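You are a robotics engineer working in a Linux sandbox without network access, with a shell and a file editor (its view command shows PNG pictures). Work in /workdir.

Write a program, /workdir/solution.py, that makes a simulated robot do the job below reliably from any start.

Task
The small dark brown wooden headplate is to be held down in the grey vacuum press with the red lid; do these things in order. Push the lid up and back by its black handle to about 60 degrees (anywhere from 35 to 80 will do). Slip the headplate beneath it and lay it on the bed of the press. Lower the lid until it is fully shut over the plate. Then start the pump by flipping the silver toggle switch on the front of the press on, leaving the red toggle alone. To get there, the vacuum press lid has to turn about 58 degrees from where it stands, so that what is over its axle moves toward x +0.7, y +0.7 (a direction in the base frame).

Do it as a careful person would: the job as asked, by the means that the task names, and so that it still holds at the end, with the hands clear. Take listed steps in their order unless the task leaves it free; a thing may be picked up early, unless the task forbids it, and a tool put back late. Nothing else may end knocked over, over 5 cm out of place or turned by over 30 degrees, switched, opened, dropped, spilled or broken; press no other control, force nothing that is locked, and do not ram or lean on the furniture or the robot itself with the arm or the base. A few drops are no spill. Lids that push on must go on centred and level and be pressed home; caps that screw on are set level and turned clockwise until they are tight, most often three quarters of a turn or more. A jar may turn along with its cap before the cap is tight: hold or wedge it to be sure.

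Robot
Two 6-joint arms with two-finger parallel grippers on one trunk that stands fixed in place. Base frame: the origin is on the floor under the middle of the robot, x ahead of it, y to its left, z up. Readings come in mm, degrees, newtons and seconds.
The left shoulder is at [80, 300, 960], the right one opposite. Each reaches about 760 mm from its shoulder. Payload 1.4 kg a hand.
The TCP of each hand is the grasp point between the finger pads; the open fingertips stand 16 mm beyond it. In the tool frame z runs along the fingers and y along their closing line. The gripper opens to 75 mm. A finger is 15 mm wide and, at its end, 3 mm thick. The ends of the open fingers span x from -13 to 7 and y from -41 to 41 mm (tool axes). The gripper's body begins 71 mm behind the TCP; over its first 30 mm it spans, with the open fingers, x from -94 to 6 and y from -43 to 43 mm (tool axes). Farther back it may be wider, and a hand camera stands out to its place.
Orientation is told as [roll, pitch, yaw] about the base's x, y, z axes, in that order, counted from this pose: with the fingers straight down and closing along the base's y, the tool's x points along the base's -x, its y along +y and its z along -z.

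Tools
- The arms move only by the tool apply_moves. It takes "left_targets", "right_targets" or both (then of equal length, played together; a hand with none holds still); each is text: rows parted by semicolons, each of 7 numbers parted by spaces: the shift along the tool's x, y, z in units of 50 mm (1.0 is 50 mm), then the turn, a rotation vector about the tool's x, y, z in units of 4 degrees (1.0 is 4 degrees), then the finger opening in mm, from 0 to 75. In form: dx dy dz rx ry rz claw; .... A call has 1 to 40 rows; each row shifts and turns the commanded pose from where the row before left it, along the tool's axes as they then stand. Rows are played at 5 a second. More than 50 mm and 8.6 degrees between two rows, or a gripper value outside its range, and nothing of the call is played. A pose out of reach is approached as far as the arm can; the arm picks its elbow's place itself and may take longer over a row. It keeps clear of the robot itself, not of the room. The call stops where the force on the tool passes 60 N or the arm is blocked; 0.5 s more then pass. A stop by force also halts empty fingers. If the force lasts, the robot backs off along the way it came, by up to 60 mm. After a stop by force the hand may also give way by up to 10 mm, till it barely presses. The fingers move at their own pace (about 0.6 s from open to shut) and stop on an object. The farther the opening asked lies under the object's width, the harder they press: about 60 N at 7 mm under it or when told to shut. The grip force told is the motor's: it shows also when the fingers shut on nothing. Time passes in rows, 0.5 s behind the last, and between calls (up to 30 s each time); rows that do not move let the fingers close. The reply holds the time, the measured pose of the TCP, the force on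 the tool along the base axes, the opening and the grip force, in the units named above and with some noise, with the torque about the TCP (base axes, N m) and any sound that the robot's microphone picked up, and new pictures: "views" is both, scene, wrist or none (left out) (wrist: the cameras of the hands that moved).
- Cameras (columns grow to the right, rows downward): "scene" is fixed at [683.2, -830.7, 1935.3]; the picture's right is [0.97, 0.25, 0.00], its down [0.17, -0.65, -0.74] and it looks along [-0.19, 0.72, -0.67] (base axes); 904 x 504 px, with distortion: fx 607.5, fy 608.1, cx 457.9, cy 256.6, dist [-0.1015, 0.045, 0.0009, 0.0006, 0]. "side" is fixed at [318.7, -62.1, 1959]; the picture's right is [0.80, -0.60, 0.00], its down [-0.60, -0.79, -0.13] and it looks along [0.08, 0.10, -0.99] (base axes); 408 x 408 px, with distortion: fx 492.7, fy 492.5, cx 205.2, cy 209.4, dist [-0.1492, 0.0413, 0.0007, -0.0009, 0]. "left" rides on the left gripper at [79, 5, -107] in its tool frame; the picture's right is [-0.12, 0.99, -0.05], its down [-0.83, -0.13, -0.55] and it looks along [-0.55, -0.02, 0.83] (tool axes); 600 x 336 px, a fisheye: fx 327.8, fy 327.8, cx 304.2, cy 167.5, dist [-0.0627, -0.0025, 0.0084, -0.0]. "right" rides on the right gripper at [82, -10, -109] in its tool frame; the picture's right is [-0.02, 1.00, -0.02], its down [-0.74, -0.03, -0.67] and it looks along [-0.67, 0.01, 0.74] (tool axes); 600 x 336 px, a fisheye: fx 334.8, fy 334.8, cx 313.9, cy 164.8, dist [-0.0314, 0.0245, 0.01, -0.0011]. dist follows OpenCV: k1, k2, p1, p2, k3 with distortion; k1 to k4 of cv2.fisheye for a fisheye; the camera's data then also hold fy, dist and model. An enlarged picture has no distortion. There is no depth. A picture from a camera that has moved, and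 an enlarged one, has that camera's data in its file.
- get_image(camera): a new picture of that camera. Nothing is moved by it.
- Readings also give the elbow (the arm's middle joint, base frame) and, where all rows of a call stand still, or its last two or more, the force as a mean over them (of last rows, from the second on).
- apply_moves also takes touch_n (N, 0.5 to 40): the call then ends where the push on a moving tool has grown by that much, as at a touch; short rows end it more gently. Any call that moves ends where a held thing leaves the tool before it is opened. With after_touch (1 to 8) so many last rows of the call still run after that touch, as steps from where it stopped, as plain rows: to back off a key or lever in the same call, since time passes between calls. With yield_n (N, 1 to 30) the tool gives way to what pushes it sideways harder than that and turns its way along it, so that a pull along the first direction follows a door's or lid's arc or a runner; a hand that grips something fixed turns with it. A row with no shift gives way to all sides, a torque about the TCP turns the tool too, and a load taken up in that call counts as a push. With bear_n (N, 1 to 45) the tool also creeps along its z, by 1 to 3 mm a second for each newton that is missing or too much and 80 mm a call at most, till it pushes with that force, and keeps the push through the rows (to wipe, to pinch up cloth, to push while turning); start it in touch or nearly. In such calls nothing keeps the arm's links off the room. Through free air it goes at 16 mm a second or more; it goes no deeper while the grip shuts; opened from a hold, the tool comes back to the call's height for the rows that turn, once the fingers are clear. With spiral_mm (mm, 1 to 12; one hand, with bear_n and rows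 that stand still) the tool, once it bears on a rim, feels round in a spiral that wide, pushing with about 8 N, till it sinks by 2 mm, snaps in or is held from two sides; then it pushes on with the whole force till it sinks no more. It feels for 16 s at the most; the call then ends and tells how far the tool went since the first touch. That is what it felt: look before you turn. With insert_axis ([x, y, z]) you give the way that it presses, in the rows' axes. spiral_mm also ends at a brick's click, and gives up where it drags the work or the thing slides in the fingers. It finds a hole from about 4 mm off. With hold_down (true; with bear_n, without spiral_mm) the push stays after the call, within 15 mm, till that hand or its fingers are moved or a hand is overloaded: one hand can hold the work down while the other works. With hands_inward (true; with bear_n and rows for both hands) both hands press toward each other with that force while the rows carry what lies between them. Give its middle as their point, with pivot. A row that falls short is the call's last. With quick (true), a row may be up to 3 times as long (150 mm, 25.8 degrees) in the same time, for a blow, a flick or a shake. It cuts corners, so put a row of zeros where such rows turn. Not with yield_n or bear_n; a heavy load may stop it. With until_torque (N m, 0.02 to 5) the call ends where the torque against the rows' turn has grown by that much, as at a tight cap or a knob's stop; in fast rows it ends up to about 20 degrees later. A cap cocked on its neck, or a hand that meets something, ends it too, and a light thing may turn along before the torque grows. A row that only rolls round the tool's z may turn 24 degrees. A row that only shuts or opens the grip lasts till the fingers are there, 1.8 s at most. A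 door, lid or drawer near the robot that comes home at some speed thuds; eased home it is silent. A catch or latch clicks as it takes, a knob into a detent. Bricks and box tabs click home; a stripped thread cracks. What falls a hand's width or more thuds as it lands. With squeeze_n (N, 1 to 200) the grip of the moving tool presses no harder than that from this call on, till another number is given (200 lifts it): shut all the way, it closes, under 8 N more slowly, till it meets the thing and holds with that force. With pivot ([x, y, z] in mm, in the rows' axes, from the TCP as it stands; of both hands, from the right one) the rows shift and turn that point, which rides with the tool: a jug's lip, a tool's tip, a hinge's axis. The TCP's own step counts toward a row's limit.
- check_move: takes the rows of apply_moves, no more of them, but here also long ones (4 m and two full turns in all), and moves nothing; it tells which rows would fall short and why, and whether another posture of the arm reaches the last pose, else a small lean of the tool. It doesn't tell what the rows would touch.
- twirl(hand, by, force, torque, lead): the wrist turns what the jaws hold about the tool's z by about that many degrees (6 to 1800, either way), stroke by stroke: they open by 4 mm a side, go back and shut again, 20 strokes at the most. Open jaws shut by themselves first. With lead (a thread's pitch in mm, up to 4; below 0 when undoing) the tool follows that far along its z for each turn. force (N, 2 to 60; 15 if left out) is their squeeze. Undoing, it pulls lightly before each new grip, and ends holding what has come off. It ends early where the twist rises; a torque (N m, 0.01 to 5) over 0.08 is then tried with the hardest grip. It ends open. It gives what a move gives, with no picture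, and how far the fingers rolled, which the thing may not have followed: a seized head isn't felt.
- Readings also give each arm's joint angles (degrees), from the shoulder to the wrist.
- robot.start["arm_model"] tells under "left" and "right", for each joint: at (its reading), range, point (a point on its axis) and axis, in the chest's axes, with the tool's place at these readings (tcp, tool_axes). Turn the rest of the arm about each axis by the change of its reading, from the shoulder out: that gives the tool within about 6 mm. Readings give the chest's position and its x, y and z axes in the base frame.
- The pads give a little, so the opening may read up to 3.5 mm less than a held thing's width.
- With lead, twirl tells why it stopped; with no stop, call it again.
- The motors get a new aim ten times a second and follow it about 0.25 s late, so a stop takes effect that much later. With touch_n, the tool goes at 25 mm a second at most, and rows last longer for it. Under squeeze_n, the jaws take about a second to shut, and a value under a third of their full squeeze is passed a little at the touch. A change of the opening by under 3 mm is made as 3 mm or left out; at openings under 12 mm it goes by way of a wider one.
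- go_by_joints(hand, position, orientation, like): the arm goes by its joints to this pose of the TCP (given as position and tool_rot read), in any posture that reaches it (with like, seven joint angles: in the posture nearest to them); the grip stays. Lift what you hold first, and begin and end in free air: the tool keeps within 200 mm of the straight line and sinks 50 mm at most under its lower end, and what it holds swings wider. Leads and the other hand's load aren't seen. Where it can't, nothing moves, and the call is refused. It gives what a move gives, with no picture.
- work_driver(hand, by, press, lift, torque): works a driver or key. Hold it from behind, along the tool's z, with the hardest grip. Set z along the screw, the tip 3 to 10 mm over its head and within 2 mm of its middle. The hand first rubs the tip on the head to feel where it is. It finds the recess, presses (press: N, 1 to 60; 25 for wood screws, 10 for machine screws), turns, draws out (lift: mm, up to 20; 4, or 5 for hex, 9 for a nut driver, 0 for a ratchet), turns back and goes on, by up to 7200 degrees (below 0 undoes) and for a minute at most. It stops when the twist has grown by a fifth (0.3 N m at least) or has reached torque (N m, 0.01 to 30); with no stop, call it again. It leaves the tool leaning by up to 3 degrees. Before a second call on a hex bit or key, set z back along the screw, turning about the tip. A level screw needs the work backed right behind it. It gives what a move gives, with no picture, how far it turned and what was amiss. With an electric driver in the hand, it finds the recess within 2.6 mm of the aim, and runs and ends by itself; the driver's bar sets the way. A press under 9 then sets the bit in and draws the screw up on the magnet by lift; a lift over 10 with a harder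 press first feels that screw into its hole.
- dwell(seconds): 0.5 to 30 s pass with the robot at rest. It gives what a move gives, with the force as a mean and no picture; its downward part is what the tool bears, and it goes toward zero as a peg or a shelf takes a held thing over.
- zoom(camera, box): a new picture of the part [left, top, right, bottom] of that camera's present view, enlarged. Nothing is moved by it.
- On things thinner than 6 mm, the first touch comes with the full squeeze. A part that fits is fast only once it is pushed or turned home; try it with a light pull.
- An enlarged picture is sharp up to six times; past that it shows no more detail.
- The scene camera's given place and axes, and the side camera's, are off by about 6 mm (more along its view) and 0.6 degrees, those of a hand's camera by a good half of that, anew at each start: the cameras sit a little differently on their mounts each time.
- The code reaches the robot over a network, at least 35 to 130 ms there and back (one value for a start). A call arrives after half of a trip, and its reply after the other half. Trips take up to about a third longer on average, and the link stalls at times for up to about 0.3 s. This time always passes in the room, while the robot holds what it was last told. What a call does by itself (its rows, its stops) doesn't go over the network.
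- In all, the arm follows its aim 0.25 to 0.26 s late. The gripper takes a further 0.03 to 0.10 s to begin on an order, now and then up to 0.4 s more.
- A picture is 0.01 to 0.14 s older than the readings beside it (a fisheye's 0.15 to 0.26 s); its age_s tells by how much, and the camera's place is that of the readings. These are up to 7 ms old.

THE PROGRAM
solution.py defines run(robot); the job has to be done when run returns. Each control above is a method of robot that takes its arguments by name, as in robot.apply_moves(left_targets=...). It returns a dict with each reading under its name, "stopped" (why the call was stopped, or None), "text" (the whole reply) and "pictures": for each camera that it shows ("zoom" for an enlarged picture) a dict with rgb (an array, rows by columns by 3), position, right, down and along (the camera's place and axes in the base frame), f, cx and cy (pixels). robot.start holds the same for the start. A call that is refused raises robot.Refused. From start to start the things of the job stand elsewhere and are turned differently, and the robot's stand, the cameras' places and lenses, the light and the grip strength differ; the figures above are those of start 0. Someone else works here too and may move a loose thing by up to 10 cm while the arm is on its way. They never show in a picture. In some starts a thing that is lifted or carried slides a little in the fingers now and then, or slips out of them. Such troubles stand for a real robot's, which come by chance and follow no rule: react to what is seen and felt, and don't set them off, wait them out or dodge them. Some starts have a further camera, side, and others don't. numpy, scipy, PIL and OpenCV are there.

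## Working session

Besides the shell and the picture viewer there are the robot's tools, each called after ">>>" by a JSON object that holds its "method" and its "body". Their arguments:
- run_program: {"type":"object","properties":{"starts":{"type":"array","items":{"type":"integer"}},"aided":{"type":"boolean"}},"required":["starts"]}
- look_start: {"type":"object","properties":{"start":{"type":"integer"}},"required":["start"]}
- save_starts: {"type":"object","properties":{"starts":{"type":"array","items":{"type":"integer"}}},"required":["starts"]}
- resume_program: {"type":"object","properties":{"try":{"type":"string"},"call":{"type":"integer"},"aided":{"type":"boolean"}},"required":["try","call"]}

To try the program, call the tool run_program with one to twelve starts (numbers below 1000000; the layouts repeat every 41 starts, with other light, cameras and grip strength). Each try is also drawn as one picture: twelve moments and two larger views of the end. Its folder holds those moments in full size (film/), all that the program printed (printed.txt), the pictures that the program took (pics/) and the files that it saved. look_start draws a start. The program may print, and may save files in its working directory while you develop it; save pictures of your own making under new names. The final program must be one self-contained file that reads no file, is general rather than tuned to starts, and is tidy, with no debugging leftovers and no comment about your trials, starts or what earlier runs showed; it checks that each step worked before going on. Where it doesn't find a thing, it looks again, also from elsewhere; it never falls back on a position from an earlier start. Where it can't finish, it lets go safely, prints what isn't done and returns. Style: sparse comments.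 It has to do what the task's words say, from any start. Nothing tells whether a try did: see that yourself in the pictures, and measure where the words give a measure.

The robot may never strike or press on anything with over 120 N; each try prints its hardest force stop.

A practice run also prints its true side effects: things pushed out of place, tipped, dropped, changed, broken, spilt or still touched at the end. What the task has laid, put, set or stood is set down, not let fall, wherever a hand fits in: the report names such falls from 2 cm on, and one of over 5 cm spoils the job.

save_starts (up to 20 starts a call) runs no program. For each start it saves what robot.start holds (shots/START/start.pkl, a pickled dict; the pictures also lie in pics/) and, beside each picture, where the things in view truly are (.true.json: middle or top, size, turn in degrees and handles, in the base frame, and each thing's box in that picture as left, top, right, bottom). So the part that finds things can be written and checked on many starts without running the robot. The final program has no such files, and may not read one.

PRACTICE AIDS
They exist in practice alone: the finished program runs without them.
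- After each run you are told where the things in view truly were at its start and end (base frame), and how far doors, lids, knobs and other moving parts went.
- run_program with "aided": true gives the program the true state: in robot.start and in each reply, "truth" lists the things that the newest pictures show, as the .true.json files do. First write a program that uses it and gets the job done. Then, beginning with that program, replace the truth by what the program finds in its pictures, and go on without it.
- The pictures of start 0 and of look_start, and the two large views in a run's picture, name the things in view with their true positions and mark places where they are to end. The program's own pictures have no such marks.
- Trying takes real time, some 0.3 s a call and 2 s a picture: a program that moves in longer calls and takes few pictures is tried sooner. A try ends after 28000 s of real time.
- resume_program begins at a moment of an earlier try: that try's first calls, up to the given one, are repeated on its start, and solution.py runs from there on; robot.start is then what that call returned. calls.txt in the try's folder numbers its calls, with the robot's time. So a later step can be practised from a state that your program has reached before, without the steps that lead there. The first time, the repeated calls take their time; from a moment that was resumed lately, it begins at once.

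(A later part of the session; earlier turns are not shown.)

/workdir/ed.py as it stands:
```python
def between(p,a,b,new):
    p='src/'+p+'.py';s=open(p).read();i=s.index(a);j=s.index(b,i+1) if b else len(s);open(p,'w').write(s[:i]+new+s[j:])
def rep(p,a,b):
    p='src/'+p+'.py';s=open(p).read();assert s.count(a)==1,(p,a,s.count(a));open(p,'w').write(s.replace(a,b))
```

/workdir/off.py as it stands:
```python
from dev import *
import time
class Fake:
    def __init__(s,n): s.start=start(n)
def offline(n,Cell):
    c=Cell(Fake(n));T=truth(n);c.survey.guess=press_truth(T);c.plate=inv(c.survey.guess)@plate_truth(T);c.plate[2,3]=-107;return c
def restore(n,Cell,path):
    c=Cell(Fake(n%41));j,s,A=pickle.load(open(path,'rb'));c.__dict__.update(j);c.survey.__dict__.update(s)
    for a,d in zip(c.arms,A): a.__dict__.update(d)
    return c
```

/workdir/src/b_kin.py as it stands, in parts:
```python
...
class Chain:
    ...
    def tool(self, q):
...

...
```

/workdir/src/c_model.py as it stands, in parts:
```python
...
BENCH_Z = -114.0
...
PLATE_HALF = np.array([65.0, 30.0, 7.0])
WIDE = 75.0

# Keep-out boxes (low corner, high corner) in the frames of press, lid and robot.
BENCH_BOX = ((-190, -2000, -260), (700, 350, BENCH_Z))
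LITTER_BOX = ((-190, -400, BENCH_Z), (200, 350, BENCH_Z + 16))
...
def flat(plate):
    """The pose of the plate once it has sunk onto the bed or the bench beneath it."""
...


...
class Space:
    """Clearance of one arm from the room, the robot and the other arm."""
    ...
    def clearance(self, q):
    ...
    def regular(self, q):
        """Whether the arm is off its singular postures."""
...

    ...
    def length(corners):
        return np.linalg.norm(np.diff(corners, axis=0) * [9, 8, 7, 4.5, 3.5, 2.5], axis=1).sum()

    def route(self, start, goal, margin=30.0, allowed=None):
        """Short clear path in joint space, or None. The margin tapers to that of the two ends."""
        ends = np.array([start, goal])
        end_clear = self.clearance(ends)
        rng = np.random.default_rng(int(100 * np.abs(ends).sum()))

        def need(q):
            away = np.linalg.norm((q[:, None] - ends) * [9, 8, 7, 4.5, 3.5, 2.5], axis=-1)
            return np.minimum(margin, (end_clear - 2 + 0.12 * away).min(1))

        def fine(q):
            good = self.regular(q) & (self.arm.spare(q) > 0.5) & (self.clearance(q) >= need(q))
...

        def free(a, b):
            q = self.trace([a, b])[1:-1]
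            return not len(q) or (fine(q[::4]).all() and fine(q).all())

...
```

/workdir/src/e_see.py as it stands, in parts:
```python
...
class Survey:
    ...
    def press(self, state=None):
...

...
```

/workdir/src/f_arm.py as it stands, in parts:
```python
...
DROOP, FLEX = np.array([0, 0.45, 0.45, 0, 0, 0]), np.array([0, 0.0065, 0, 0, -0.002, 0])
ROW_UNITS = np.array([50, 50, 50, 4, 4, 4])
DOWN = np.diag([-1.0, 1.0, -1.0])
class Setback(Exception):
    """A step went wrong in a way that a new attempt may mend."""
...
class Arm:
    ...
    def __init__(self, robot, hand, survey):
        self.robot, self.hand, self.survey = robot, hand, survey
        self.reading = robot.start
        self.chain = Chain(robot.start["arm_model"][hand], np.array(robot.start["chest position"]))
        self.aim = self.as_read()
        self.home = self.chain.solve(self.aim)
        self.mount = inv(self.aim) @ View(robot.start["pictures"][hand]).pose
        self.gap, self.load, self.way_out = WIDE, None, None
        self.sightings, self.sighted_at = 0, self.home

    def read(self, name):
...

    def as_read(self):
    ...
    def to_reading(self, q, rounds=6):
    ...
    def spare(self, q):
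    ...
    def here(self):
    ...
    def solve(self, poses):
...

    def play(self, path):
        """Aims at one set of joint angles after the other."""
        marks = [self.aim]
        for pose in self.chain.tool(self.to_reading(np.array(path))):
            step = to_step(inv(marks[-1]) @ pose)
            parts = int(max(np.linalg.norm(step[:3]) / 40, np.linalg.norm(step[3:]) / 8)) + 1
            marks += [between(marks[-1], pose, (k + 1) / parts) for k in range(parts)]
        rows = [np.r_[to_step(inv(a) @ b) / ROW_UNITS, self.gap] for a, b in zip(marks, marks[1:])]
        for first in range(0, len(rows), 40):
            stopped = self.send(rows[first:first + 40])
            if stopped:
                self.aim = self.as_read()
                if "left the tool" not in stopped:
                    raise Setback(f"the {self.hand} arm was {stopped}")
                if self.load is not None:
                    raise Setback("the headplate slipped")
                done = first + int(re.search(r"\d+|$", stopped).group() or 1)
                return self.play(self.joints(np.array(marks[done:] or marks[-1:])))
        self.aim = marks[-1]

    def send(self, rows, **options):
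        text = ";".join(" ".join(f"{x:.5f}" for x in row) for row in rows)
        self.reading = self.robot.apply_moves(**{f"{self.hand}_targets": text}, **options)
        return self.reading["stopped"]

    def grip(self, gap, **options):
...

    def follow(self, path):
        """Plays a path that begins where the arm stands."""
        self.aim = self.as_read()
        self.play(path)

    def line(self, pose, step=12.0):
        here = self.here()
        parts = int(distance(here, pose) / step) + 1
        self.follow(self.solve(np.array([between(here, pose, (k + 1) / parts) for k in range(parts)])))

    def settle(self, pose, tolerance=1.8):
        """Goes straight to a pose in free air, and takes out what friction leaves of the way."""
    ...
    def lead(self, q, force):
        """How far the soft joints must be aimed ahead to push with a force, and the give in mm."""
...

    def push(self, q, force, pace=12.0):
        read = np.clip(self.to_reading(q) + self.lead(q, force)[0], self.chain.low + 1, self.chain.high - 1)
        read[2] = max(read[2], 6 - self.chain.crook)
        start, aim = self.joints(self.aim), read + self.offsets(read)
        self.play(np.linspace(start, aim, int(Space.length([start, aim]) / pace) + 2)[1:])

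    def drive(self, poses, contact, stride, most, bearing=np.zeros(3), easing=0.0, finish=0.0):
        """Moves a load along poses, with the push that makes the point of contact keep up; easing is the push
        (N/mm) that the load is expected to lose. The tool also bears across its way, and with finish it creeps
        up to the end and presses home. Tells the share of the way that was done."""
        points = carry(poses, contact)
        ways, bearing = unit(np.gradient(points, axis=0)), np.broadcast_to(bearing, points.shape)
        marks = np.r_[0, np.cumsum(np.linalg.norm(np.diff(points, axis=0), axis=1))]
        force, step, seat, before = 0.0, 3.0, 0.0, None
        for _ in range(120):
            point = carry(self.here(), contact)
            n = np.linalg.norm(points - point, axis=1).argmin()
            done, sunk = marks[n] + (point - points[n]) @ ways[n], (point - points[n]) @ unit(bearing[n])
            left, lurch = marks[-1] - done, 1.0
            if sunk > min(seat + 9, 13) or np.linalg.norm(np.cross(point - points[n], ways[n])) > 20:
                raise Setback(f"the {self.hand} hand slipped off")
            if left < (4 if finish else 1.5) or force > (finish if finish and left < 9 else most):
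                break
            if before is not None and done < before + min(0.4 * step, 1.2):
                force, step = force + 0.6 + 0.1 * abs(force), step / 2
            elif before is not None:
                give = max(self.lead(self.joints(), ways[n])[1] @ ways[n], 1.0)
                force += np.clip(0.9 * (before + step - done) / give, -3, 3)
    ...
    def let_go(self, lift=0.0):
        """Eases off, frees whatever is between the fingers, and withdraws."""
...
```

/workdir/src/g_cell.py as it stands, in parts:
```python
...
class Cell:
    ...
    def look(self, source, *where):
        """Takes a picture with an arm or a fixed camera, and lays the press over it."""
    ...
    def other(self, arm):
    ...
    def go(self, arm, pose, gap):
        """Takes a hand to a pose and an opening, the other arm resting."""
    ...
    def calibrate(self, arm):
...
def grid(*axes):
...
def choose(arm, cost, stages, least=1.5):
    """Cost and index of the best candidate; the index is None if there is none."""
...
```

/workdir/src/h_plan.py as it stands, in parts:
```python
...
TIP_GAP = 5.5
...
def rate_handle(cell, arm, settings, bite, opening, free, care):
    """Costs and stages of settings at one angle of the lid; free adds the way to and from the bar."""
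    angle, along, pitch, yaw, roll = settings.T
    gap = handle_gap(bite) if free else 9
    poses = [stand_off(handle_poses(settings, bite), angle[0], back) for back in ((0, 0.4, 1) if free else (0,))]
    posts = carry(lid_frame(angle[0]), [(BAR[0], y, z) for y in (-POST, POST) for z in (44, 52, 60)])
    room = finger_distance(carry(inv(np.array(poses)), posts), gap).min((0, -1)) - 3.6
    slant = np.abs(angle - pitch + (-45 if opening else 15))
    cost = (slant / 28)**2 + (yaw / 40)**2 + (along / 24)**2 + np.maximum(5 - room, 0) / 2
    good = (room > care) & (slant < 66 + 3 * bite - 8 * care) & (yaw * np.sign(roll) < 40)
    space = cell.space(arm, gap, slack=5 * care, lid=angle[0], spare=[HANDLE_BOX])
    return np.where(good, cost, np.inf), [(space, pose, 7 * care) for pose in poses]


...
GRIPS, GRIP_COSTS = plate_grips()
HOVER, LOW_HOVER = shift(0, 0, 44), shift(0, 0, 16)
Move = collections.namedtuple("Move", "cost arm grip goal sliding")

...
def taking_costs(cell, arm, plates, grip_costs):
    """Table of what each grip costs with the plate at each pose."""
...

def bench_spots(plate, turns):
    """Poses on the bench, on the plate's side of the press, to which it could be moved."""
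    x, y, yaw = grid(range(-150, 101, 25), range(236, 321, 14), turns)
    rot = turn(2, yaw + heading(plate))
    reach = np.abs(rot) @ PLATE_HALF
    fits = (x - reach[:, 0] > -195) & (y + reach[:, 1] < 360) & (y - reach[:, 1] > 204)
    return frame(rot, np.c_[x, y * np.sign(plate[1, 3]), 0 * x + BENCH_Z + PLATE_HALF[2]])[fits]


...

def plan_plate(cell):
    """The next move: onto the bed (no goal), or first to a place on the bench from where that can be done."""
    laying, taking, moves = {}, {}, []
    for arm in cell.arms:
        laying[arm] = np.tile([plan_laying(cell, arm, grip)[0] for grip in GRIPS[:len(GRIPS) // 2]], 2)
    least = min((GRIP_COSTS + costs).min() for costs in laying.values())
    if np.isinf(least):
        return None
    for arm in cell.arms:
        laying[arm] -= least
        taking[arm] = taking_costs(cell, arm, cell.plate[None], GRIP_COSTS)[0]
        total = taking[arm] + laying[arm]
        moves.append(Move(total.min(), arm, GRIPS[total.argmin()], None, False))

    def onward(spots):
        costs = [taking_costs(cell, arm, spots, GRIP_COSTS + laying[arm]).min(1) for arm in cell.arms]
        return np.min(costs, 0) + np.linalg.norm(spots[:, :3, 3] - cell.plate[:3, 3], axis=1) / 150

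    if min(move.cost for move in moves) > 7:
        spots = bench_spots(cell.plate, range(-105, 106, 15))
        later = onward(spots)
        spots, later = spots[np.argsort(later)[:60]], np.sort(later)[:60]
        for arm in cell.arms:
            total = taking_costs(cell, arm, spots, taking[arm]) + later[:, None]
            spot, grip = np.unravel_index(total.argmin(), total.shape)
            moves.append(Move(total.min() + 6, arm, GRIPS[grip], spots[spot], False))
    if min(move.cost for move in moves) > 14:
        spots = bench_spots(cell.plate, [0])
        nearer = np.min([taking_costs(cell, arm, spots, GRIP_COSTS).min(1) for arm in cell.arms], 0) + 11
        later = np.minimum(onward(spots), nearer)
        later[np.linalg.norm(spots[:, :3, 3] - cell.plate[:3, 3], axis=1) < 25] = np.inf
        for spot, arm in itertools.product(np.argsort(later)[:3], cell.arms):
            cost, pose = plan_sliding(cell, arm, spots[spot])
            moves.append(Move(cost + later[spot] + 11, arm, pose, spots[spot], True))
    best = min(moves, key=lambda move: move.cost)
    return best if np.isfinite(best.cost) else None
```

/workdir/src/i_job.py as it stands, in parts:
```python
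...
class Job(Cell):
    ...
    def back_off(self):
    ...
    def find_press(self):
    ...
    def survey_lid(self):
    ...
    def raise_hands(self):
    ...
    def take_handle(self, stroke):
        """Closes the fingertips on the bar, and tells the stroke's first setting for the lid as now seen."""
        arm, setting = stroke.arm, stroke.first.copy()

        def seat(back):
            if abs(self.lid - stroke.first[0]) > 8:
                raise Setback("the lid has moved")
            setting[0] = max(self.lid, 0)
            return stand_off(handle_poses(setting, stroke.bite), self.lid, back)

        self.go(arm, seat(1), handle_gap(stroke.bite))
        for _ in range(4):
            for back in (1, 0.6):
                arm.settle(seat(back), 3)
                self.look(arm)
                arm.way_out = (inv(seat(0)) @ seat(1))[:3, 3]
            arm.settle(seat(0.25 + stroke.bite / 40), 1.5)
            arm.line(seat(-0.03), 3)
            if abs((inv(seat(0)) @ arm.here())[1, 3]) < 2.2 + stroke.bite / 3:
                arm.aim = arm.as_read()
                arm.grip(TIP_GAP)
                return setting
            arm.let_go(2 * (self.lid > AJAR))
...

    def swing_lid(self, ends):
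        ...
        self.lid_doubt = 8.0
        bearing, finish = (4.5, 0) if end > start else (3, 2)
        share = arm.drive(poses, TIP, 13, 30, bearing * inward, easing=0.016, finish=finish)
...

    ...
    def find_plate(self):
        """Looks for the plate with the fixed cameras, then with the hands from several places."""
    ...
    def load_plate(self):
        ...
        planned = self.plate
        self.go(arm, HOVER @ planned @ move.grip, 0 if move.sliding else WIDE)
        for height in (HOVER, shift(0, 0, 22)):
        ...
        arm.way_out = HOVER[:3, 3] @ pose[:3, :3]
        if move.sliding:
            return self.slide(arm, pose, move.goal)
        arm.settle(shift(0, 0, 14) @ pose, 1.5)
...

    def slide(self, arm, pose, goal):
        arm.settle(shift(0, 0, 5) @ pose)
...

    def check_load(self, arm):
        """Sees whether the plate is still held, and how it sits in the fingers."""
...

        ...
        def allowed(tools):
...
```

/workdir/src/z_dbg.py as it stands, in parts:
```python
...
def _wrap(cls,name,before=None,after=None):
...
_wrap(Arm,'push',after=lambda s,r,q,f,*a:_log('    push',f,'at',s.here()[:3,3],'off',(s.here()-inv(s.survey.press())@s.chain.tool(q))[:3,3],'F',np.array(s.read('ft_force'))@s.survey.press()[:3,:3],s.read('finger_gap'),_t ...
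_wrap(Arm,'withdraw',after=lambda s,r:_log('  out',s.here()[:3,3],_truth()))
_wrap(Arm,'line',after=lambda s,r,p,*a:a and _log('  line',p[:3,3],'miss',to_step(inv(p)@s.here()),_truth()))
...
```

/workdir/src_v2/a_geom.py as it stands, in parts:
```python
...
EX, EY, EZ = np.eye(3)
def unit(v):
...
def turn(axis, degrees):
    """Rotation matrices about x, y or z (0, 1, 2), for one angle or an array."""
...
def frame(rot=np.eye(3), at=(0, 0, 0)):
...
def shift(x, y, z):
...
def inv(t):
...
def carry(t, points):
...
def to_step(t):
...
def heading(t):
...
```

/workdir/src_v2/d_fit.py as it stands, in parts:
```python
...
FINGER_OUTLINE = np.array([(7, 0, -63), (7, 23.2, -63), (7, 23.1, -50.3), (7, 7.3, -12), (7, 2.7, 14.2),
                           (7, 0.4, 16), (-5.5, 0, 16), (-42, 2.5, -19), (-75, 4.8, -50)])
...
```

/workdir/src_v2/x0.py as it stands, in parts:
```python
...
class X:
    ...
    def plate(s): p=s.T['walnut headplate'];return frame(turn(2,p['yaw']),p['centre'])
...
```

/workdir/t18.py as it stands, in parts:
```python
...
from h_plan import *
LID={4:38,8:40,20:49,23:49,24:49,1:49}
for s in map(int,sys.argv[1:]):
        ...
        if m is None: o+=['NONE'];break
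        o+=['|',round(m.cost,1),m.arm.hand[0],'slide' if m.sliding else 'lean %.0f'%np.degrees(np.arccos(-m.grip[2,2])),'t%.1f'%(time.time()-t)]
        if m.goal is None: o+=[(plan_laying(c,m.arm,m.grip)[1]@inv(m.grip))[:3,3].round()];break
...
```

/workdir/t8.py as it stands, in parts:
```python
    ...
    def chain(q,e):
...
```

```bash
cd /workdir && rm -rf src_v3 && cp -r src src_v3 && cat > e1.py <<'EOF'
from ed import *
between('f_arm','    def play(self','    def send(','''    def lag(self):
        """How far each joint trails its aim."""
        return self.chain.solve(self.aim) - self.chain.solve(self.as_read())

    def play(self, aims):
        """Aims at one set of joint readings after the other."""
        low = np.maximum(self.chain.low + 0.5, [-360, -360, LEAST_BEND - self.chain.crook, -360, -360, -360])
        marks = [self.aim]
        for pose in self.chain.tool(np.clip(aims, low, self.chain.high - 0.5)):
            step = to_step(inv(marks[-1]) @ pose)
            parts = int(max(np.linalg.norm(step[:3]) / 40, np.linalg.norm(step[3:]) / 8)) + 1
            marks += [between(marks[-1], pose, (k + 1) / parts) for k in range(parts)]
        rows = [np.r_[to_step(inv(a) @ b) / ROW_UNITS, self.gap] for a, b in zip(marks, marks[1:])]
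        for first in range(0, len(rows), 40):
            stopped = self.send(rows[first:first + 40])
            self.aim = self.as_read() if stopped else marks[:first + 41][-1]
            if stopped and "left the tool" not in stopped:
                raise Setback(f"the {self.hand} arm was {stopped}")
            if stopped and self.load is not None:
                raise Setback("the headplate slipped")
            if stopped:
                done = first + int(re.search(r"\\d+|$", stopped).group() or 1)
                return self.play(self.chain.solve(np.array(marks[done:] or marks[-1:])))

''')
between('f_arm','    def follow(self','    def line(','''    def follow(self, path):
        """Plays a path that begins where the arm stands. The aim keeps its lead, and loses it on a long way."""
        gone = np.cumsum(np.linalg.norm(np.diff(path, axis=0, prepend=path[:1]) * LEVERS, axis=1))
        trims = np.clip(1.3 - gone / 300, 0, 1)[:, None] * self.lag()
        self.trim = trims[-1]
        self.play(self.to_reading(path) + trims)

''')
between('f_arm','    def push(self','    def drive(','''    def push(self, q, force, pace=12.0):
        start, aim = self.chain.solve(self.aim), self.to_reading(q) + self.trim + self.lead(q, force)[0]
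        self.play(np.linspace(start, aim, int(Space.length([start, aim]) / pace) + 2)[1:])

''')
rep('f_arm','''        self.gap, self.load, self.way_out = WIDE, None, None''','''        self.trim, self.gap, self.load, self.way_out = np.zeros(6), WIDE, None, None''')
rep('f_arm','''ROW_UNITS =''','''LEAST_BEND = 6.0
ROW_UNITS =''')
rep('f_arm','''            if sunk > min(seat + 9, 13) or''','''            if left < 12 and self.chain.spare(self.chain.solve(self.as_read())) < 1.2:
                break
            if sunk > min(seat + 9, 13) or''')
rep('c_model','''WIDE = 75.0
''','''WIDE = 75.0
LEVERS = np.array([9, 8, 7, 4.5, 3.5, 2.5])  # mm that the arm's far parts move for a degree of each joint
''')
rep('c_model','''np.diff(corners, axis=0) * [9, 8, 7, 4.5, 3.5, 2.5]''','''np.diff(corners, axis=0) * LEVERS''')
between('c_model','        end_clear = self.clearance(ends)','        def free(a, b)','''        end_clear, spare = self.clearance(ends), min(self.arm.spare(ends).min() - 0.2, 0.5)
        rng = np.random.default_rng(int(100 * np.abs(ends).sum()))

        def fine(q):
            away = np.linalg.norm((q[:, None] - ends) * LEVERS, axis=-1)
            good = (self.regular(q) | (away[:, 0] < 80)) & (self.arm.spare(q) > spare)
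            good &= self.clearance(q) >= np.minimum(margin, (end_clear - 2 + 0.12 * away).min(1))
            return good if allowed is None else good & allowed(self.chain.tool(q))

''')
rep('i_job','''                arm.aim = arm.as_read()
                arm.grip(TIP_GAP)''','''                arm.trim = arm.lag()
                arm.grip(TIP_GAP)''')
rep('i_job','''        arm.aim = arm.as_read()
        arm.drive(frame(at=np.linspace(0, [-3''','''        arm.trim = arm.lag()
        arm.drive(frame(at=np.linspace(0, [-3''')
rep('i_job','''(4.5, 0) if end > start else (3, 2)''','''(4.5, 0) if end > start else (4, 2)''')
rep('h_plan','''    slant = np.abs(angle - pitch + (-45 if opening else 15))''','''    slant = np.abs((angle - 45 if opening else 1.8 * angle - 30) - pitch)''')
between('h_plan','def bench_spots','def plan_plate','''def on_bench(plates):
    """Whether plates lie on the free part of the bench, beside the press."""
    x, y = plates[:, 0, 3], np.abs(plates[:, 1, 3])
    deep, broad, _ = (np.abs(plates[:, :3, :3]) @ PLATE_HALF).T
    return (np.abs(x) + deep < 195) & (y + broad < 365) & (y - broad > 204)


def bench_spots(plate):
    """Poses on the plate's side of the press at which it could be set down."""
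    x, y, yaw = grid(range(-150, 101, 25), range(236, 321, 14), range(-105, 106, 15))
    spots = frame(turn(2, yaw + heading(plate)), np.c_[x, y * np.sign(plate[1, 3]), 0 * x + plate[2, 3]])
    return spots[on_bench(spots)]


def shoves(plate):
    """Straight pushes on the plate's edges: where the plate ends, the point of contact, the edge's normal, the way."""
    edge, along, slant, length = grid(range(0, 360, 90), range(-48, 49, 16), range(-30, 31, 15), range(30, 211, 30))
    normal, way = turn(2, edge) @ EX, length[:, None] * (turn(2, edge + slant) @ EX)
    depth, breadth, _ = (np.abs(turn(2, edge)) @ PLATE_HALF).T
    contact, radius = along[:, None] * (turn(2, edge) @ EY) - depth[:, None] * normal, np.hypot(along, depth)
    askew = np.arctan2(-along, depth) - np.radians(slant)
    spin = np.degrees(2 * np.arctan(np.tan(askew / 2) * np.exp(length * radius / (DRAG_RADIUS**2 + radius**2))) - askew)
    ends = plate @ frame(turn(2, spin), contact + way) @ frame(at=-contact)
    keep = on_bench(ends) & (np.abs(slant - spin) < 42) & (np.abs(along) < breadth - 12)
    return ends[keep], carry(plate, contact[keep]), normal[keep] @ plate[:3, :3].T, way[keep] @ plate[:3, :3].T


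def plan_shoving(cell, arm, contact, normal, way):
    """Cost and first tool pose, in the plate's frame, for a push with the shut fingers down on the bench."""
    yaw, pitch, roll = grid(range(-120, 121, 10), range(25, 91, 8), range(0, 360, 30))
    rot = turn(2, yaw) @ turn(1, 90 + pitch) @ turn(2, roll)
    outline = np.linspace(FINGER_OUTLINE[2:7], FINGER_OUTLINE[3:8], 10).reshape(-1, 3)
    points = carry(frame(rot), np.vstack([outline, outline * [1, -1, 1]]))
    lowest = points[np.arange(len(rot)), points[..., 2].argmin(1)]
    ahead = np.where(points[..., 2] < lowest[:, 2:] + 2 * PLATE_HALF[2], points @ normal, -np.inf)
    touch = points[np.arange(len(rot)), ahead.argmax(1)]
    poses = frame(rot, np.c_[(contact - touch - RUN_UP * unit(way))[:, :2], BENCH_Z - lowest[:, 2]])
    ramp, space = (touch - lowest) @ normal, cell.space(arm, 0, slack=12, spare=[LITTER_BOX])
    stages = [(space, up @ frame(at=share * way) @ poses, 9) for share in (0, 0.5, 1.1) for up in (np.eye(4), HOVER)]
    stages.append((cell.space(arm, 0, spare=[LITTER_BOX, BENCH_BOX]), poses, 5))
    cost, n = choose(arm, np.where(ramp < 30, ramp / 12 + np.abs(pitch - 55) / 30, np.inf), stages)
    return cost, None if n is None else inv(cell.plate) @ poses[n]


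''')
between('h_plan','    if min(move.cost for move in moves) > 14:','    best = min(moves','''    if min(move.cost for move in moves) > 14:
        spots, contacts, normals, ways = shoves(cell.plate)
        nearer = np.min([taking_costs(cell, arm, spots, GRIP_COSTS).min(1) for arm in cell.arms], 0) + 11
        later = np.minimum(onward(spots), nearer) + np.linalg.norm(np.cross(normals, unit(ways)), axis=1) * 3
        for n, arm in itertools.product(np.argsort(later), cell.arms):
            if later[n] + 12 < min(move.cost for move in moves):
                cost, pose = plan_shoving(cell, arm, contacts[n], normals[n], ways[n])
                moves.append(Move(cost + later[n] + 11, arm, pose, spots[n], ways[n] + RUN_UP * unit(ways[n])))
''')
rep('h_plan','bench_spots(cell.plate, range(-105, 106, 15))','bench_spots(cell.plate)')
rep('h_plan','GRIPS[total.argmin()], None, False)','GRIPS[total.argmin()], None, None)')
rep('h_plan','spots[spot], False)','spots[spot], None)')
rep('h_plan','''Move = collections.namedtuple("Move", "cost arm grip goal sliding")''','''DRAG_RADIUS, RUN_UP = 65.0, 11.0
Move = collections.namedtuple("Move", "cost arm grip goal shove")''')
rep('i_job','0 if move.sliding else WIDE','WIDE if move.shove is None else 0')
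rep('i_job','''        if move.sliding:
            return self.slide(arm, pose, move.goal)''','''        if move.shove is not None:
            return self.shove(arm, pose, move)''')
between('i_job','    def slide(','    def check_load','''    def shove(self, arm, pose, move):
        arm.settle(shift(0, 0, 18) @ pose, 2.5)
        arm.line(shift(0, 0, 2) @ pose, 6)
        arm.way_out -= 10 * unit(move.shove) @ pose[:3, :3]
        arm.drive(frame(at=np.linspace(0, move.shove, 60)) @ pose, 15 * EZ, 20, 10, bearing=-1.5 * EZ)
        arm.let_go()
        self.plate = move.goal
        return False

''')
rep('z_dbg','''_wrap(Arm,'withdraw',''','''_L=open('lag.txt','w')
def _b3(s,*a): _S['q0']=s.chain.solve(s.as_read());_S['a0']=s.chain.solve(s.aim)
def _a3(s,r,aims): print(_S['calls'],s.hand,sys._getframe(3).f_code.co_name,int(s.load is not None),*np.r_[s.chain.solve(s.as_read()),s.lag(),s.chain.solve(s.as_read())-_S['q0'],np.diff(np.vstack([_S['a0'],aims])[-4:],axis=0).sum(0)].round(2),file=_L,flush=True)
_wrap(Arm,'play',_b3,_a3)
_wrap(Arm,'withdraw',''')
EOF
python e1.py && sed -i "s/'slide' if m.sliding/'shove' if m.shove is not None/; s/LID={4:38/LID={4:40/" t18.py && export OMP_NUM_THREADS=1 && (python t18.py 1 6 8 10 > /tmp/a.txt 2>&1 & python t18.py 17 22 28 > /tmp/b.txt 2>&1; wait; cat /tmp/a.txt /tmp/b.txt)
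```

```text
1 | 18.3 l shove t10.3 [-113.   -4.] -20 | 3.3 l lean 56 t8.1 [-0. 36.  7.]
6 | 15.3 l shove t12.0 [-54.  14.] 12 | -0.0 l lean 56 t8.5 [-12.  18.   7.]
8 NONE
10 | 17.8 r shove t14.2 [56. 20.] -1 | 2.4 r lean 48 t9.4 [-12.   0.   7.]
17 | 22.7 r shove t10.7 [-76.  17.] -27 | 3.7 r lean 48 t9.6 [-12.   0.   7.]
22 | 30.1 r shove t10.5 [-48.  -2.] 20 | 7.7 l lean 64 t9.5 [-82.   4.] 60 | 0.0 r lean 56 t8.3 [-0.  0.  7.]
28 NONE
```

```bash
cd /workdir && cat > t46.py <<'EOF'
from off import *
from h_plan import *
import h_plan
np.set_printoptions(precision=1,suppress=True,linewidth=200)
for s in (8,28):
    c=offline(s,Cell);c.lid=40 if s==8 else 53
    spots,contacts,normals,ways=shoves(c.plate)
    nearer=np.min([taking_costs(c,arm,spots,GRIP_COSTS).min(1) for arm in c.arms],0)
    print(s,len(spots),np.isfinite(nearer).sum())
    arm=c.arms[s==28]
    def ch(arm,cost,stages,*a):
        ok=np.isfinite(cost);o=[ok.sum()]
        for sp,p,need in stages: q=arm.solve(p);ok&=(arm.spare(q)>1.5)&sp.regular(q)
        o+=[ok.sum(),'|']
        for sp,p,need in stages:
            if ok.any(): o+=[(sp.clearance(arm.solve(p[ok]))-need).max().round()]
        print('   ',*o);return np.inf,None
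    h_plan.choose=ch
    for n in np.argsort(nearer)[:8]:
        print(nearer[n].round(1),spots[n,:2,3],round(heading(spots[n])),contacts[n],normals[n],ways[n],end='');plan_shoving(c,arm,contacts[n],normals[n],ways[n])
EOF
python t46.py
```

```text
8 51 7
0.2 [-89.5 276.7] 103 [ 145.1  276.6 -107. ] [-0.9  0.4  0. ] [-208.8   22.2    0. ]    2367 2 | -42.0 2.0 -32.0 2.0 -25.0 3.0 18.0
0.3 [-62.3 277. ] 95 [ 145.1  276.6 -107. ] [-0.9  0.4  0. ] [-179.    19.1    0. ]    2367 2 | -42.0 2.0 -34.0 2.0 -25.0 3.0 18.0
0.5 [-34.4 277.1] 89 [ 145.1  276.6 -107. ] [-0.9  0.4  0. ] [-149.2   15.9    0. ]    2367 2 | -42.0 2.0 -35.0 2.0 -26.0 2.0 18.0
1.1 [ 57.4 284.3] 106 [ 156.6  306.5 -107. ] [-0.9  0.4  0. ] [-84.   32.4   0. ]    2367 2 | -25.0 2.0 -25.0 8.0 -19.0 19.0 7.0
1.1 [ 43.5 286.8] 101 [ 150.8  291.5 -107. ] [-0.9  0.4  0. ] [-84.   32.4   0. ]    2367 2 | -39.0 2.0 -25.0 3.0 -25.0 11.0 13.0
2.1 [ 30.7 293.8] 88 [ 145.1  276.6 -107. ] [-0.9  0.4  0. ] [-84.   32.4   0. ]    2367 3 | -42.0 2.0 -30.0 2.0 -25.0 6.0 19.0
2.9 [ -5.9 276.9] 83 [ 145.1  276.6 -107. ] [-0.9  0.4  0. ] [-119.3   12.7    0. ]    2367 2 | -42.0 2.0 -37.0 2.0 -29.0 2.0 18.0
inf [130.6 293.9] 73 [  73.   217.6 -107. ] [0.4 0.9 0. ] [23.3 18.8  0. ]    2406 98 | 0.0 19.0 2.0 28.0 2.0 39.0 -2.0
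28 43 2
1.4 [-76.1 273. ] -83 [ 129.9  299.2 -107. ] [-0.8  0.5  0. ] [-179.8    9.     0. ]    2361 0 |
3.9 [-51.6 276.3] -93 [ 129.9  299.2 -107. ] [-0.8  0.5  0. ] [-149.8    7.5    0. ]    2361 0 |
inf [100.8 277.1] -110 [  36.   264.6 -107. ] [ 0.8 -0.5  0. ] [ 20.1 -22.2   0. ]    2481 166 | 3.0 37.0 2.0 25.0 2.0 17.0 61.0
inf [106.5 282.2] -111 [  36.   264.6 -107. ] [ 0.8 -0.5  0. ] [ 25.2 -16.3   0. ]    2481 154 | 3.0 34.0 2.0 26.0 2.0 19.0 59.0
inf [132.5 286.8] -102 [  36.   264.6 -107. ] [ 0.8 -0.5  0. ] [ 57.1 -18.4   0. ]    2481 87 | 2.0 16.0 2.0 10.0 -6.0 7.0 47.0
inf [151.5 285. ] -90 [  36.   264.6 -107. ] [ 0.8 -0.5  0. ] [ 85.7 -27.6   0. ]    2481 33 | -3.0 16.0 -13.0 2.0 -18.0 -5.0 8.0
inf [123.2 275.1] -98 [  36.   264.6 -107. ] [ 0.8 -0.5  0. ] [ 50.4 -32.6   0. ]    2481 106 | 2.0 34.0 -2.0 18.0 -3.0 7.0 59.0
inf [111.1 287.7] -113 [  36.   264.6 -107. ] [ 0.8 -0.5  0. ] [28.6 -9.2  0. ]    2481 144 | 2.0 32.0 2.0 27.0 2.0 22.0 56.0
```

```bash
cd /workdir && cat > src/y4.py <<'EOF'
def _run(robot):
    job=Job(robot);job.find_press();job.survey_lid();job.raise_hands();job.find_plate()
    arm=min(job.arms,key=lambda a:np.linalg.norm(carry(job.survey.press(),job.plate[:3,3])-a.chain.base));job.calibrate(arm)
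    def pl():
        p=_S['T']['walnut headplate'];return inv(_S['P'])@frame(turn(2,p['yaw']),p['centre'])
    def find(gap,rolls,pitches,way):
        yaw, pitch, roll = grid(range(-120, 121, 10), pitches, rolls)
        rot = turn(2, yaw) @ turn(1, 90 + pitch) @ turn(2, roll)
        tips = carry(frame(rot), [(x, y, 15.5) for x in (-5.5, 7) for y in (-2, 2)])
        lowest = tips[np.arange(len(tips)), tips[..., 2].argmin(1)]
        poses = frame(rot, carry(job.plate, (0,0,7)) - lowest)
        space = job.space(arm, 0, slack=14, spare=[LITTER_BOX])
        stages = [(space, up @ frame(at=share * way) @ poses, 10) for share in (0, 1) for up in (np.eye(4), HOVER)]
        cost, n = choose(arm, 0*yaw, stages)
        return None if n is None else poses[n]
    k=0
    for rolls,pitches,N in (((0,),(41,45,49),6),((30,-30),(41,),6),((30,-30),(41,),15),((10,-10),(41,45),6),((60,-60),(35,41),6),((90,-90),(35,41),6),((30,-30),(57,),6),((90,-90),(65,),6),((0,),(80,),6)):
      try:
        job.look('side',(0,120,-50),290);job.plate=was=flat(pl());way=np.array([-25.,0,0])*(1 if was[0,3]>-10 else -1)
        pose=find(0,rolls,pitches,way)
        if pose is None: print(rolls,pitches,'none');continue
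        job.go(arm,HOVER@pose,0);arm.settle(HOVER@pose,3);job.look(arm)
        arm.way_out = HOVER[:3, 3] @ pose[:3, :3]
        arm.settle(shift(0, 0, 5) @ pose);arm.line(pose);arm.push(arm.solve(pose), -N * EZ);a=arm.here()
        arm.drive(frame(at=np.linspace(0,way,30)) @ pose, 15 * EZ, 20, 25, bearing=-N * EZ);b=arm.here();F=np.array(arm.read('ft_force'))@job.survey.press()[:3,:3]
        arm.let_go();job.look(arm);job.look('side',(0,120,-50),290)
        print(rolls,pitches,N,'up',pose[2,:3],'finger',(b-a)[:2,3],'plate',(pl()-was)[:2,3],'F',F)
      except Setback as e: print(e);job.back_off()
EOF
./mk "z_dbg y4"
```

```text
(no output)
```

>>> {"method": "run_program", "body": {"starts": [10,51,92,133], "aided": true}}

```text
start 10: the program ran to its end; ended at 239 s after 175 calls; force stops 0; side effects: none; picture: runs/021_start10/film.png
truly, at the start (base frame, mm): vacuum press lid middle [595.0, -380.0, 1012.0], turned to -0.0 degrees (shut 0.0, open 95.0); walnut headplate middle [639.0, -130.0, 874.0], turned 179.0 degrees; vacuum press bed top [597.0, -381.0, 981.0], turned -97.0 degrees; vacuum press pump switch middle [465.0, -235.0, 912.0], turned to -0.0 degrees (shut 0.0, open 50.0); vacuum press vent valve middle [456.0, -314.0, 912.0], turned to -0.0 degrees (shut 0.0, open 50.0)
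truly, at the end (base frame, mm): vacuum press lid middle [595.0, -380.0, 1012.0], turned to -0.0 degrees (shut 0.0, open 95.0); walnut headplate middle [616.0, -127.0, 874.0], turned 179.0 degrees; vacuum press bed top [597.0, -381.0, 981.0], turned -97.0 degrees; vacuum press pump switch middle [465.0, -235.0, 912.0], turned to -0.0 degrees (shut 0.0, open 50.0); vacuum press vent valve middle [456.0, -314.0, 912.0], turned to -0.0 degrees (shut 0.0, open 50.0); maple headplate middle [958.0, -241.0, 874.0], turned 119.0 degrees
truly, parts that move: vacuum press lid turns from 0 (shut) to 95 (open) degrees: -0 at the start, -0 to -0 on the way, -0 at the end; vacuum press pump switch turns from 0 (shut) to 50 (open) degrees: -0 at the start, -0 to -0 on the way, -0 at the end; vacuum press vent valve turns from 0 (shut) to 50 (open) degrees: -0 at the start, -0 to -0 on the way, -0 at the end
(0,) (41, 45, 49) 6 up [-0.7  0.  -0.7] finger [-24.9   0.5] plate [-8.2  1.1] F [ 5.2 -0.1  9.2]
(30, -30) (41,) 6 up [-0.7 -0.4 -0.7] finger [-22.3  -1.7] plate [0. 0.] F [ 1.3 -1.5  5. ]
(30, -30) (41,) 15 up [-0.7 -0.4 -0.7] finger [-23.9  -0.8] plate [-1.  -0.1] F [ 4.1  0.4 17. ]
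(10, -10) (41, 45) 6 up [-0.7 -0.1 -0.7] finger [-24.8   1.2] plate [-14.   -0.6] F [ 1.5 -2.4  7.8]
(60, -60) (35, 41) 6 up [-0.4 -0.7 -0.6] finger [-22.1  -0.7] plate [0. 0.] F [5.5 3.  3.1]
(90, -90) (35, 41) 6 up [-0.  -0.8 -0.6] finger [-24.   -3.5] plate [0. 0.] F [2.5 0.2 4.7]
(30, -30) (57,) none
(90, -90) (65,) none
(0,) (80,) none

start 51: the program ran to its end; ended at 193 s after 145 calls; force stops 0; side effects: none; picture: runs/021_start51/film.png
truly, at the start (base frame, mm): vacuum press lid middle [595.0, -380.0, 1012.0], turned to -0.0 degrees (shut 0.0, open 95.0); walnut headplate middle [639.0, -130.0, 874.0], turned 179.0 degrees; vacuum press bed top [597.0, -381.0, 981.0], turned -97.0 degrees; vacuum press pump switch middle [465.0, -235.0, 912.0], turned to -0.0 degrees (shut 0.0, open 50.0); vacuum press vent valve middle [456.0, -314.0, 912.0], turned to -0.0 degrees (shut 0.0, open 50.0)
truly, at the end (base frame, mm): vacuum press lid middle [595.0, -380.0, 1012.0], turned to -0.0 degrees (shut 0.0, open 95.0); walnut headplate middle [596.0, -129.0, 874.0], turned 179.0 degrees; vacuum press bed top [597.0, -381.0, 981.0], turned -97.0 degrees; vacuum press pump switch middle [465.0, -235.0, 912.0], turned to -0.0 degrees (shut 0.0, open 50.0); vacuum press vent valve middle [456.0, -314.0, 912.0], turned to -0.0 degrees (shut 0.0, open 50.0); maple headplate middle [958.0, -241.0, 874.0], turned 119.0 degrees
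truly, parts that move: vacuum press lid turns from 0 (shut) to 95 (open) degrees: -0 at the start, -0 to -0 on the way, -0 at the end; vacuum press pump switch turns from 0 (shut) to 50 (open) degrees: -0 at the start, -0 to -0 on the way, -0 at the end; vacuum press vent valve turns from 0 (shut) to 50 (open) degrees: -0 at the start, -0 to -0 on the way, -0 at the end
(0,) (41, 45, 49) 6 up [-0.7  0.  -0.7] finger [-22.6   6.7] plate [0. 0.] F [6.8 2.3 6.8]
(30, -30) (41,) 6 up [-0.7 -0.4 -0.7] finger [-26.5   0.8] plate [0. 0.] F [3.  1.5 7.7]
(30, -30) (41,) 15 up [-0.7 -0.4 -0.7] finger [-22.5   1.9] plate [0. 0.] F [ 4.  -0.6 15.8]
(10, -10) (41, 45) 6 up [-0.7 -0.1 -0.7] finger [-26.6   0. ] plate [-19.   -1.1] F [3.5 1.3 6. ]
(60, -60) (35, 41) 6 up [-0.4 -0.7 -0.6] finger [-27.4  -1.7] plate [-23.9  -2.7] F [5.2 3.1 7.5]
(90, -90) (35, 41) none
(30, -30) (57,) none
(90, -90) (65,) none
(0,) (80,) none

start 92: the program ran to its end; ended at 247 s after 183 calls; force stops 0; side effects: none; picture: runs/021_start92/film.png
truly, at the start (base frame, mm): vacuum press lid middle [595.0, -380.0, 1012.0], turned to -0.0 degrees (shut 0.0, open 95.0); walnut headplate middle [639.0, -130.0, 874.0], turned 179.0 degrees; vacuum press bed top [597.0, -381.0, 981.0], turned -97.0 degrees; vacuum press pump switch middle [465.0, -235.0, 912.0], turned to -0.0 degrees (shut 0.0, open 50.0); vacuum press vent valve middle [456.0, -314.0, 912.0], turned to -0.0 degrees (shut 0.0, open 50.0)
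truly, at the end (base frame, mm): vacuum press lid middle [595.0, -380.0, 1012.0], turned to -0.0 degrees (shut 0.0, open 95.0); walnut headplate middle [609.0, -111.0, 874.0], turned 178.0 degrees; vacuum press bed top [597.0, -381.0, 981.0], turned -97.0 degrees; vacuum press pump switch middle [465.0, -235.0, 912.0], turned to -0.0 degrees (shut 0.0, open 50.0); vacuum press vent valve middle [456.0, -314.0, 912.0], turned to -0.0 degrees (shut 0.0, open 50.0); maple headplate middle [958.0, -241.0, 874.0], turned 119.0 degrees
truly, parts that move: vacuum press lid turns from 0 (shut) to 95 (open) degrees: -0 at the start, -0 to -0 on the way, -0 at the end; vacuum press pump switch turns from 0 (shut) to 50 (open) degrees: -0 at the start, -0 to -0 on the way, -0 at the end; vacuum press vent valve turns from 0 (shut) to 50 (open) degrees: -0 at the start, -0 to -0 on the way, -0 at the end
(0,) (41, 45, 49) 6 up [-0.7  0.  -0.7] finger [-24.1   4.4] plate [-58.6  11.6] F [ 1.1 -0.2  7. ]
(30, -30) (41,) 6 up [-0.7  0.4 -0.7] finger [25.3  4.3] plate [0. 0.] F [-4.7 -3.   5.9]
(30, -30) (41,) 15 up [-0.7  0.4 -0.7] finger [26.5  2.8] plate [0. 0.] F [-4.  -1.1 13.8]
(10, -10) (41, 45) 6 up [-0.7  0.1 -0.7] finger [24.7  1.2] plate [3.  0.3] F [-4.6 -2.3  4.9]
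(60, -60) (35, 41) 6 up [-0.4 -0.7 -0.6] finger [25.6 -0.3] plate [-1.  -0.1] F [-5.4 -3.8  5.3]
(90, -90) (35, 41) 6 up [-0.  -0.8 -0.6] finger [24.8  0.6] plate [1.  0.1] F [-5.9 -2.8  6.6]
(30, -30) (57,) 6 up [-0.5  0.3 -0.8] finger [25.9  2.9] plate [23.7  3.6] F [-8.9 -2.2  5.5]
(90, -90) (65,) none
(0,) (80,) none

start 133: the program ran to its end; ended at 224 s after 176 calls; force stops 0; side effects: none; picture: runs/021_start133/film.png
truly, at the start (base frame, mm): vacuum press lid middle [595.0, -380.0, 1012.0], turned to -0.0 degrees (shut 0.0, open 95.0); walnut headplate middle [639.0, -130.0, 874.0], turned 179.0 degrees; vacuum press bed top [597.0, -381.0, 981.0], turned -97.0 degrees; vacuum press pump switch middle [465.0, -235.0, 912.0], turned to -0.0 degrees (shut 0.0, open 50.0); vacuum press vent valve middle [456.0, -314.0, 912.0], turned to -0.0 degrees (shut 0.0, open 50.0)
truly, at the end (base frame, mm): vacuum press lid middle [595.0, -380.0, 1012.0], turned to -0.0 degrees (shut 0.0, open 95.0); walnut headplate middle [569.0, -133.0, 874.0], turned 179.0 degrees; vacuum press bed top [597.0, -381.0, 981.0], turned -97.0 degrees; vacuum press pump switch middle [465.0, -235.0, 912.0], turned to -0.0 degrees (shut 0.0, open 50.0); vacuum press vent valve middle [456.0, -314.0, 912.0], turned to -0.0 degrees (shut 0.0, open 50.0); maple headplate middle [958.0, -241.0, 874.0], turned 119.0 degrees
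truly, parts that move: vacuum press lid turns from 0 (shut) to 95 (open) degrees: -0 at the start, -0 to -0 on the way, -0 at the end; vacuum press pump switch turns from 0 (shut) to 50 (open) degrees: -0 at the start, -0 to -0 on the way, -0 at the end; vacuum press vent valve turns from 0 (shut) to 50 (open) degrees: -0 at the start, -0 to -0 on the way, -0 at the end
the right hand slipped off
(30, -30) (41,) 6 up [-0.7 -0.4 -0.7] finger [28.   3.1] plate [0. 0.] F [-7.2 -7.1  3.6]
(30, -30) (41,) 15 up [-0.7 -0.4 -0.7] finger [25.5 -0. ] plate [1.  0.1] F [-4.9 -2.6 13.7]
(10, -10) (41, 45) 6 up [-0.7 -0.1 -0.7] finger [24.  -0.6] plate [0. 0.] F [-3.9 -3.3  4.7]
(60, -60) (35, 41) 6 up [-0.4 -0.7 -0.6] finger [26.7  3. ] plate [1.  0.1] F [0.1 1.3 4.7]
(90, -90) (35, 41) 6 up [-0.  -0.8 -0.6] finger [24.8  1. ] plate [1.  0.1] F [-6.3 -4.5  5.6]
(30, -30) (57,) 6 up [-0.5 -0.3 -0.8] finger [26.5 -0.8] plate [25.1  0.8] F [-8.2 -1.7  4.1]
(90, -90) (65,) none
(0,) (80,) none
```

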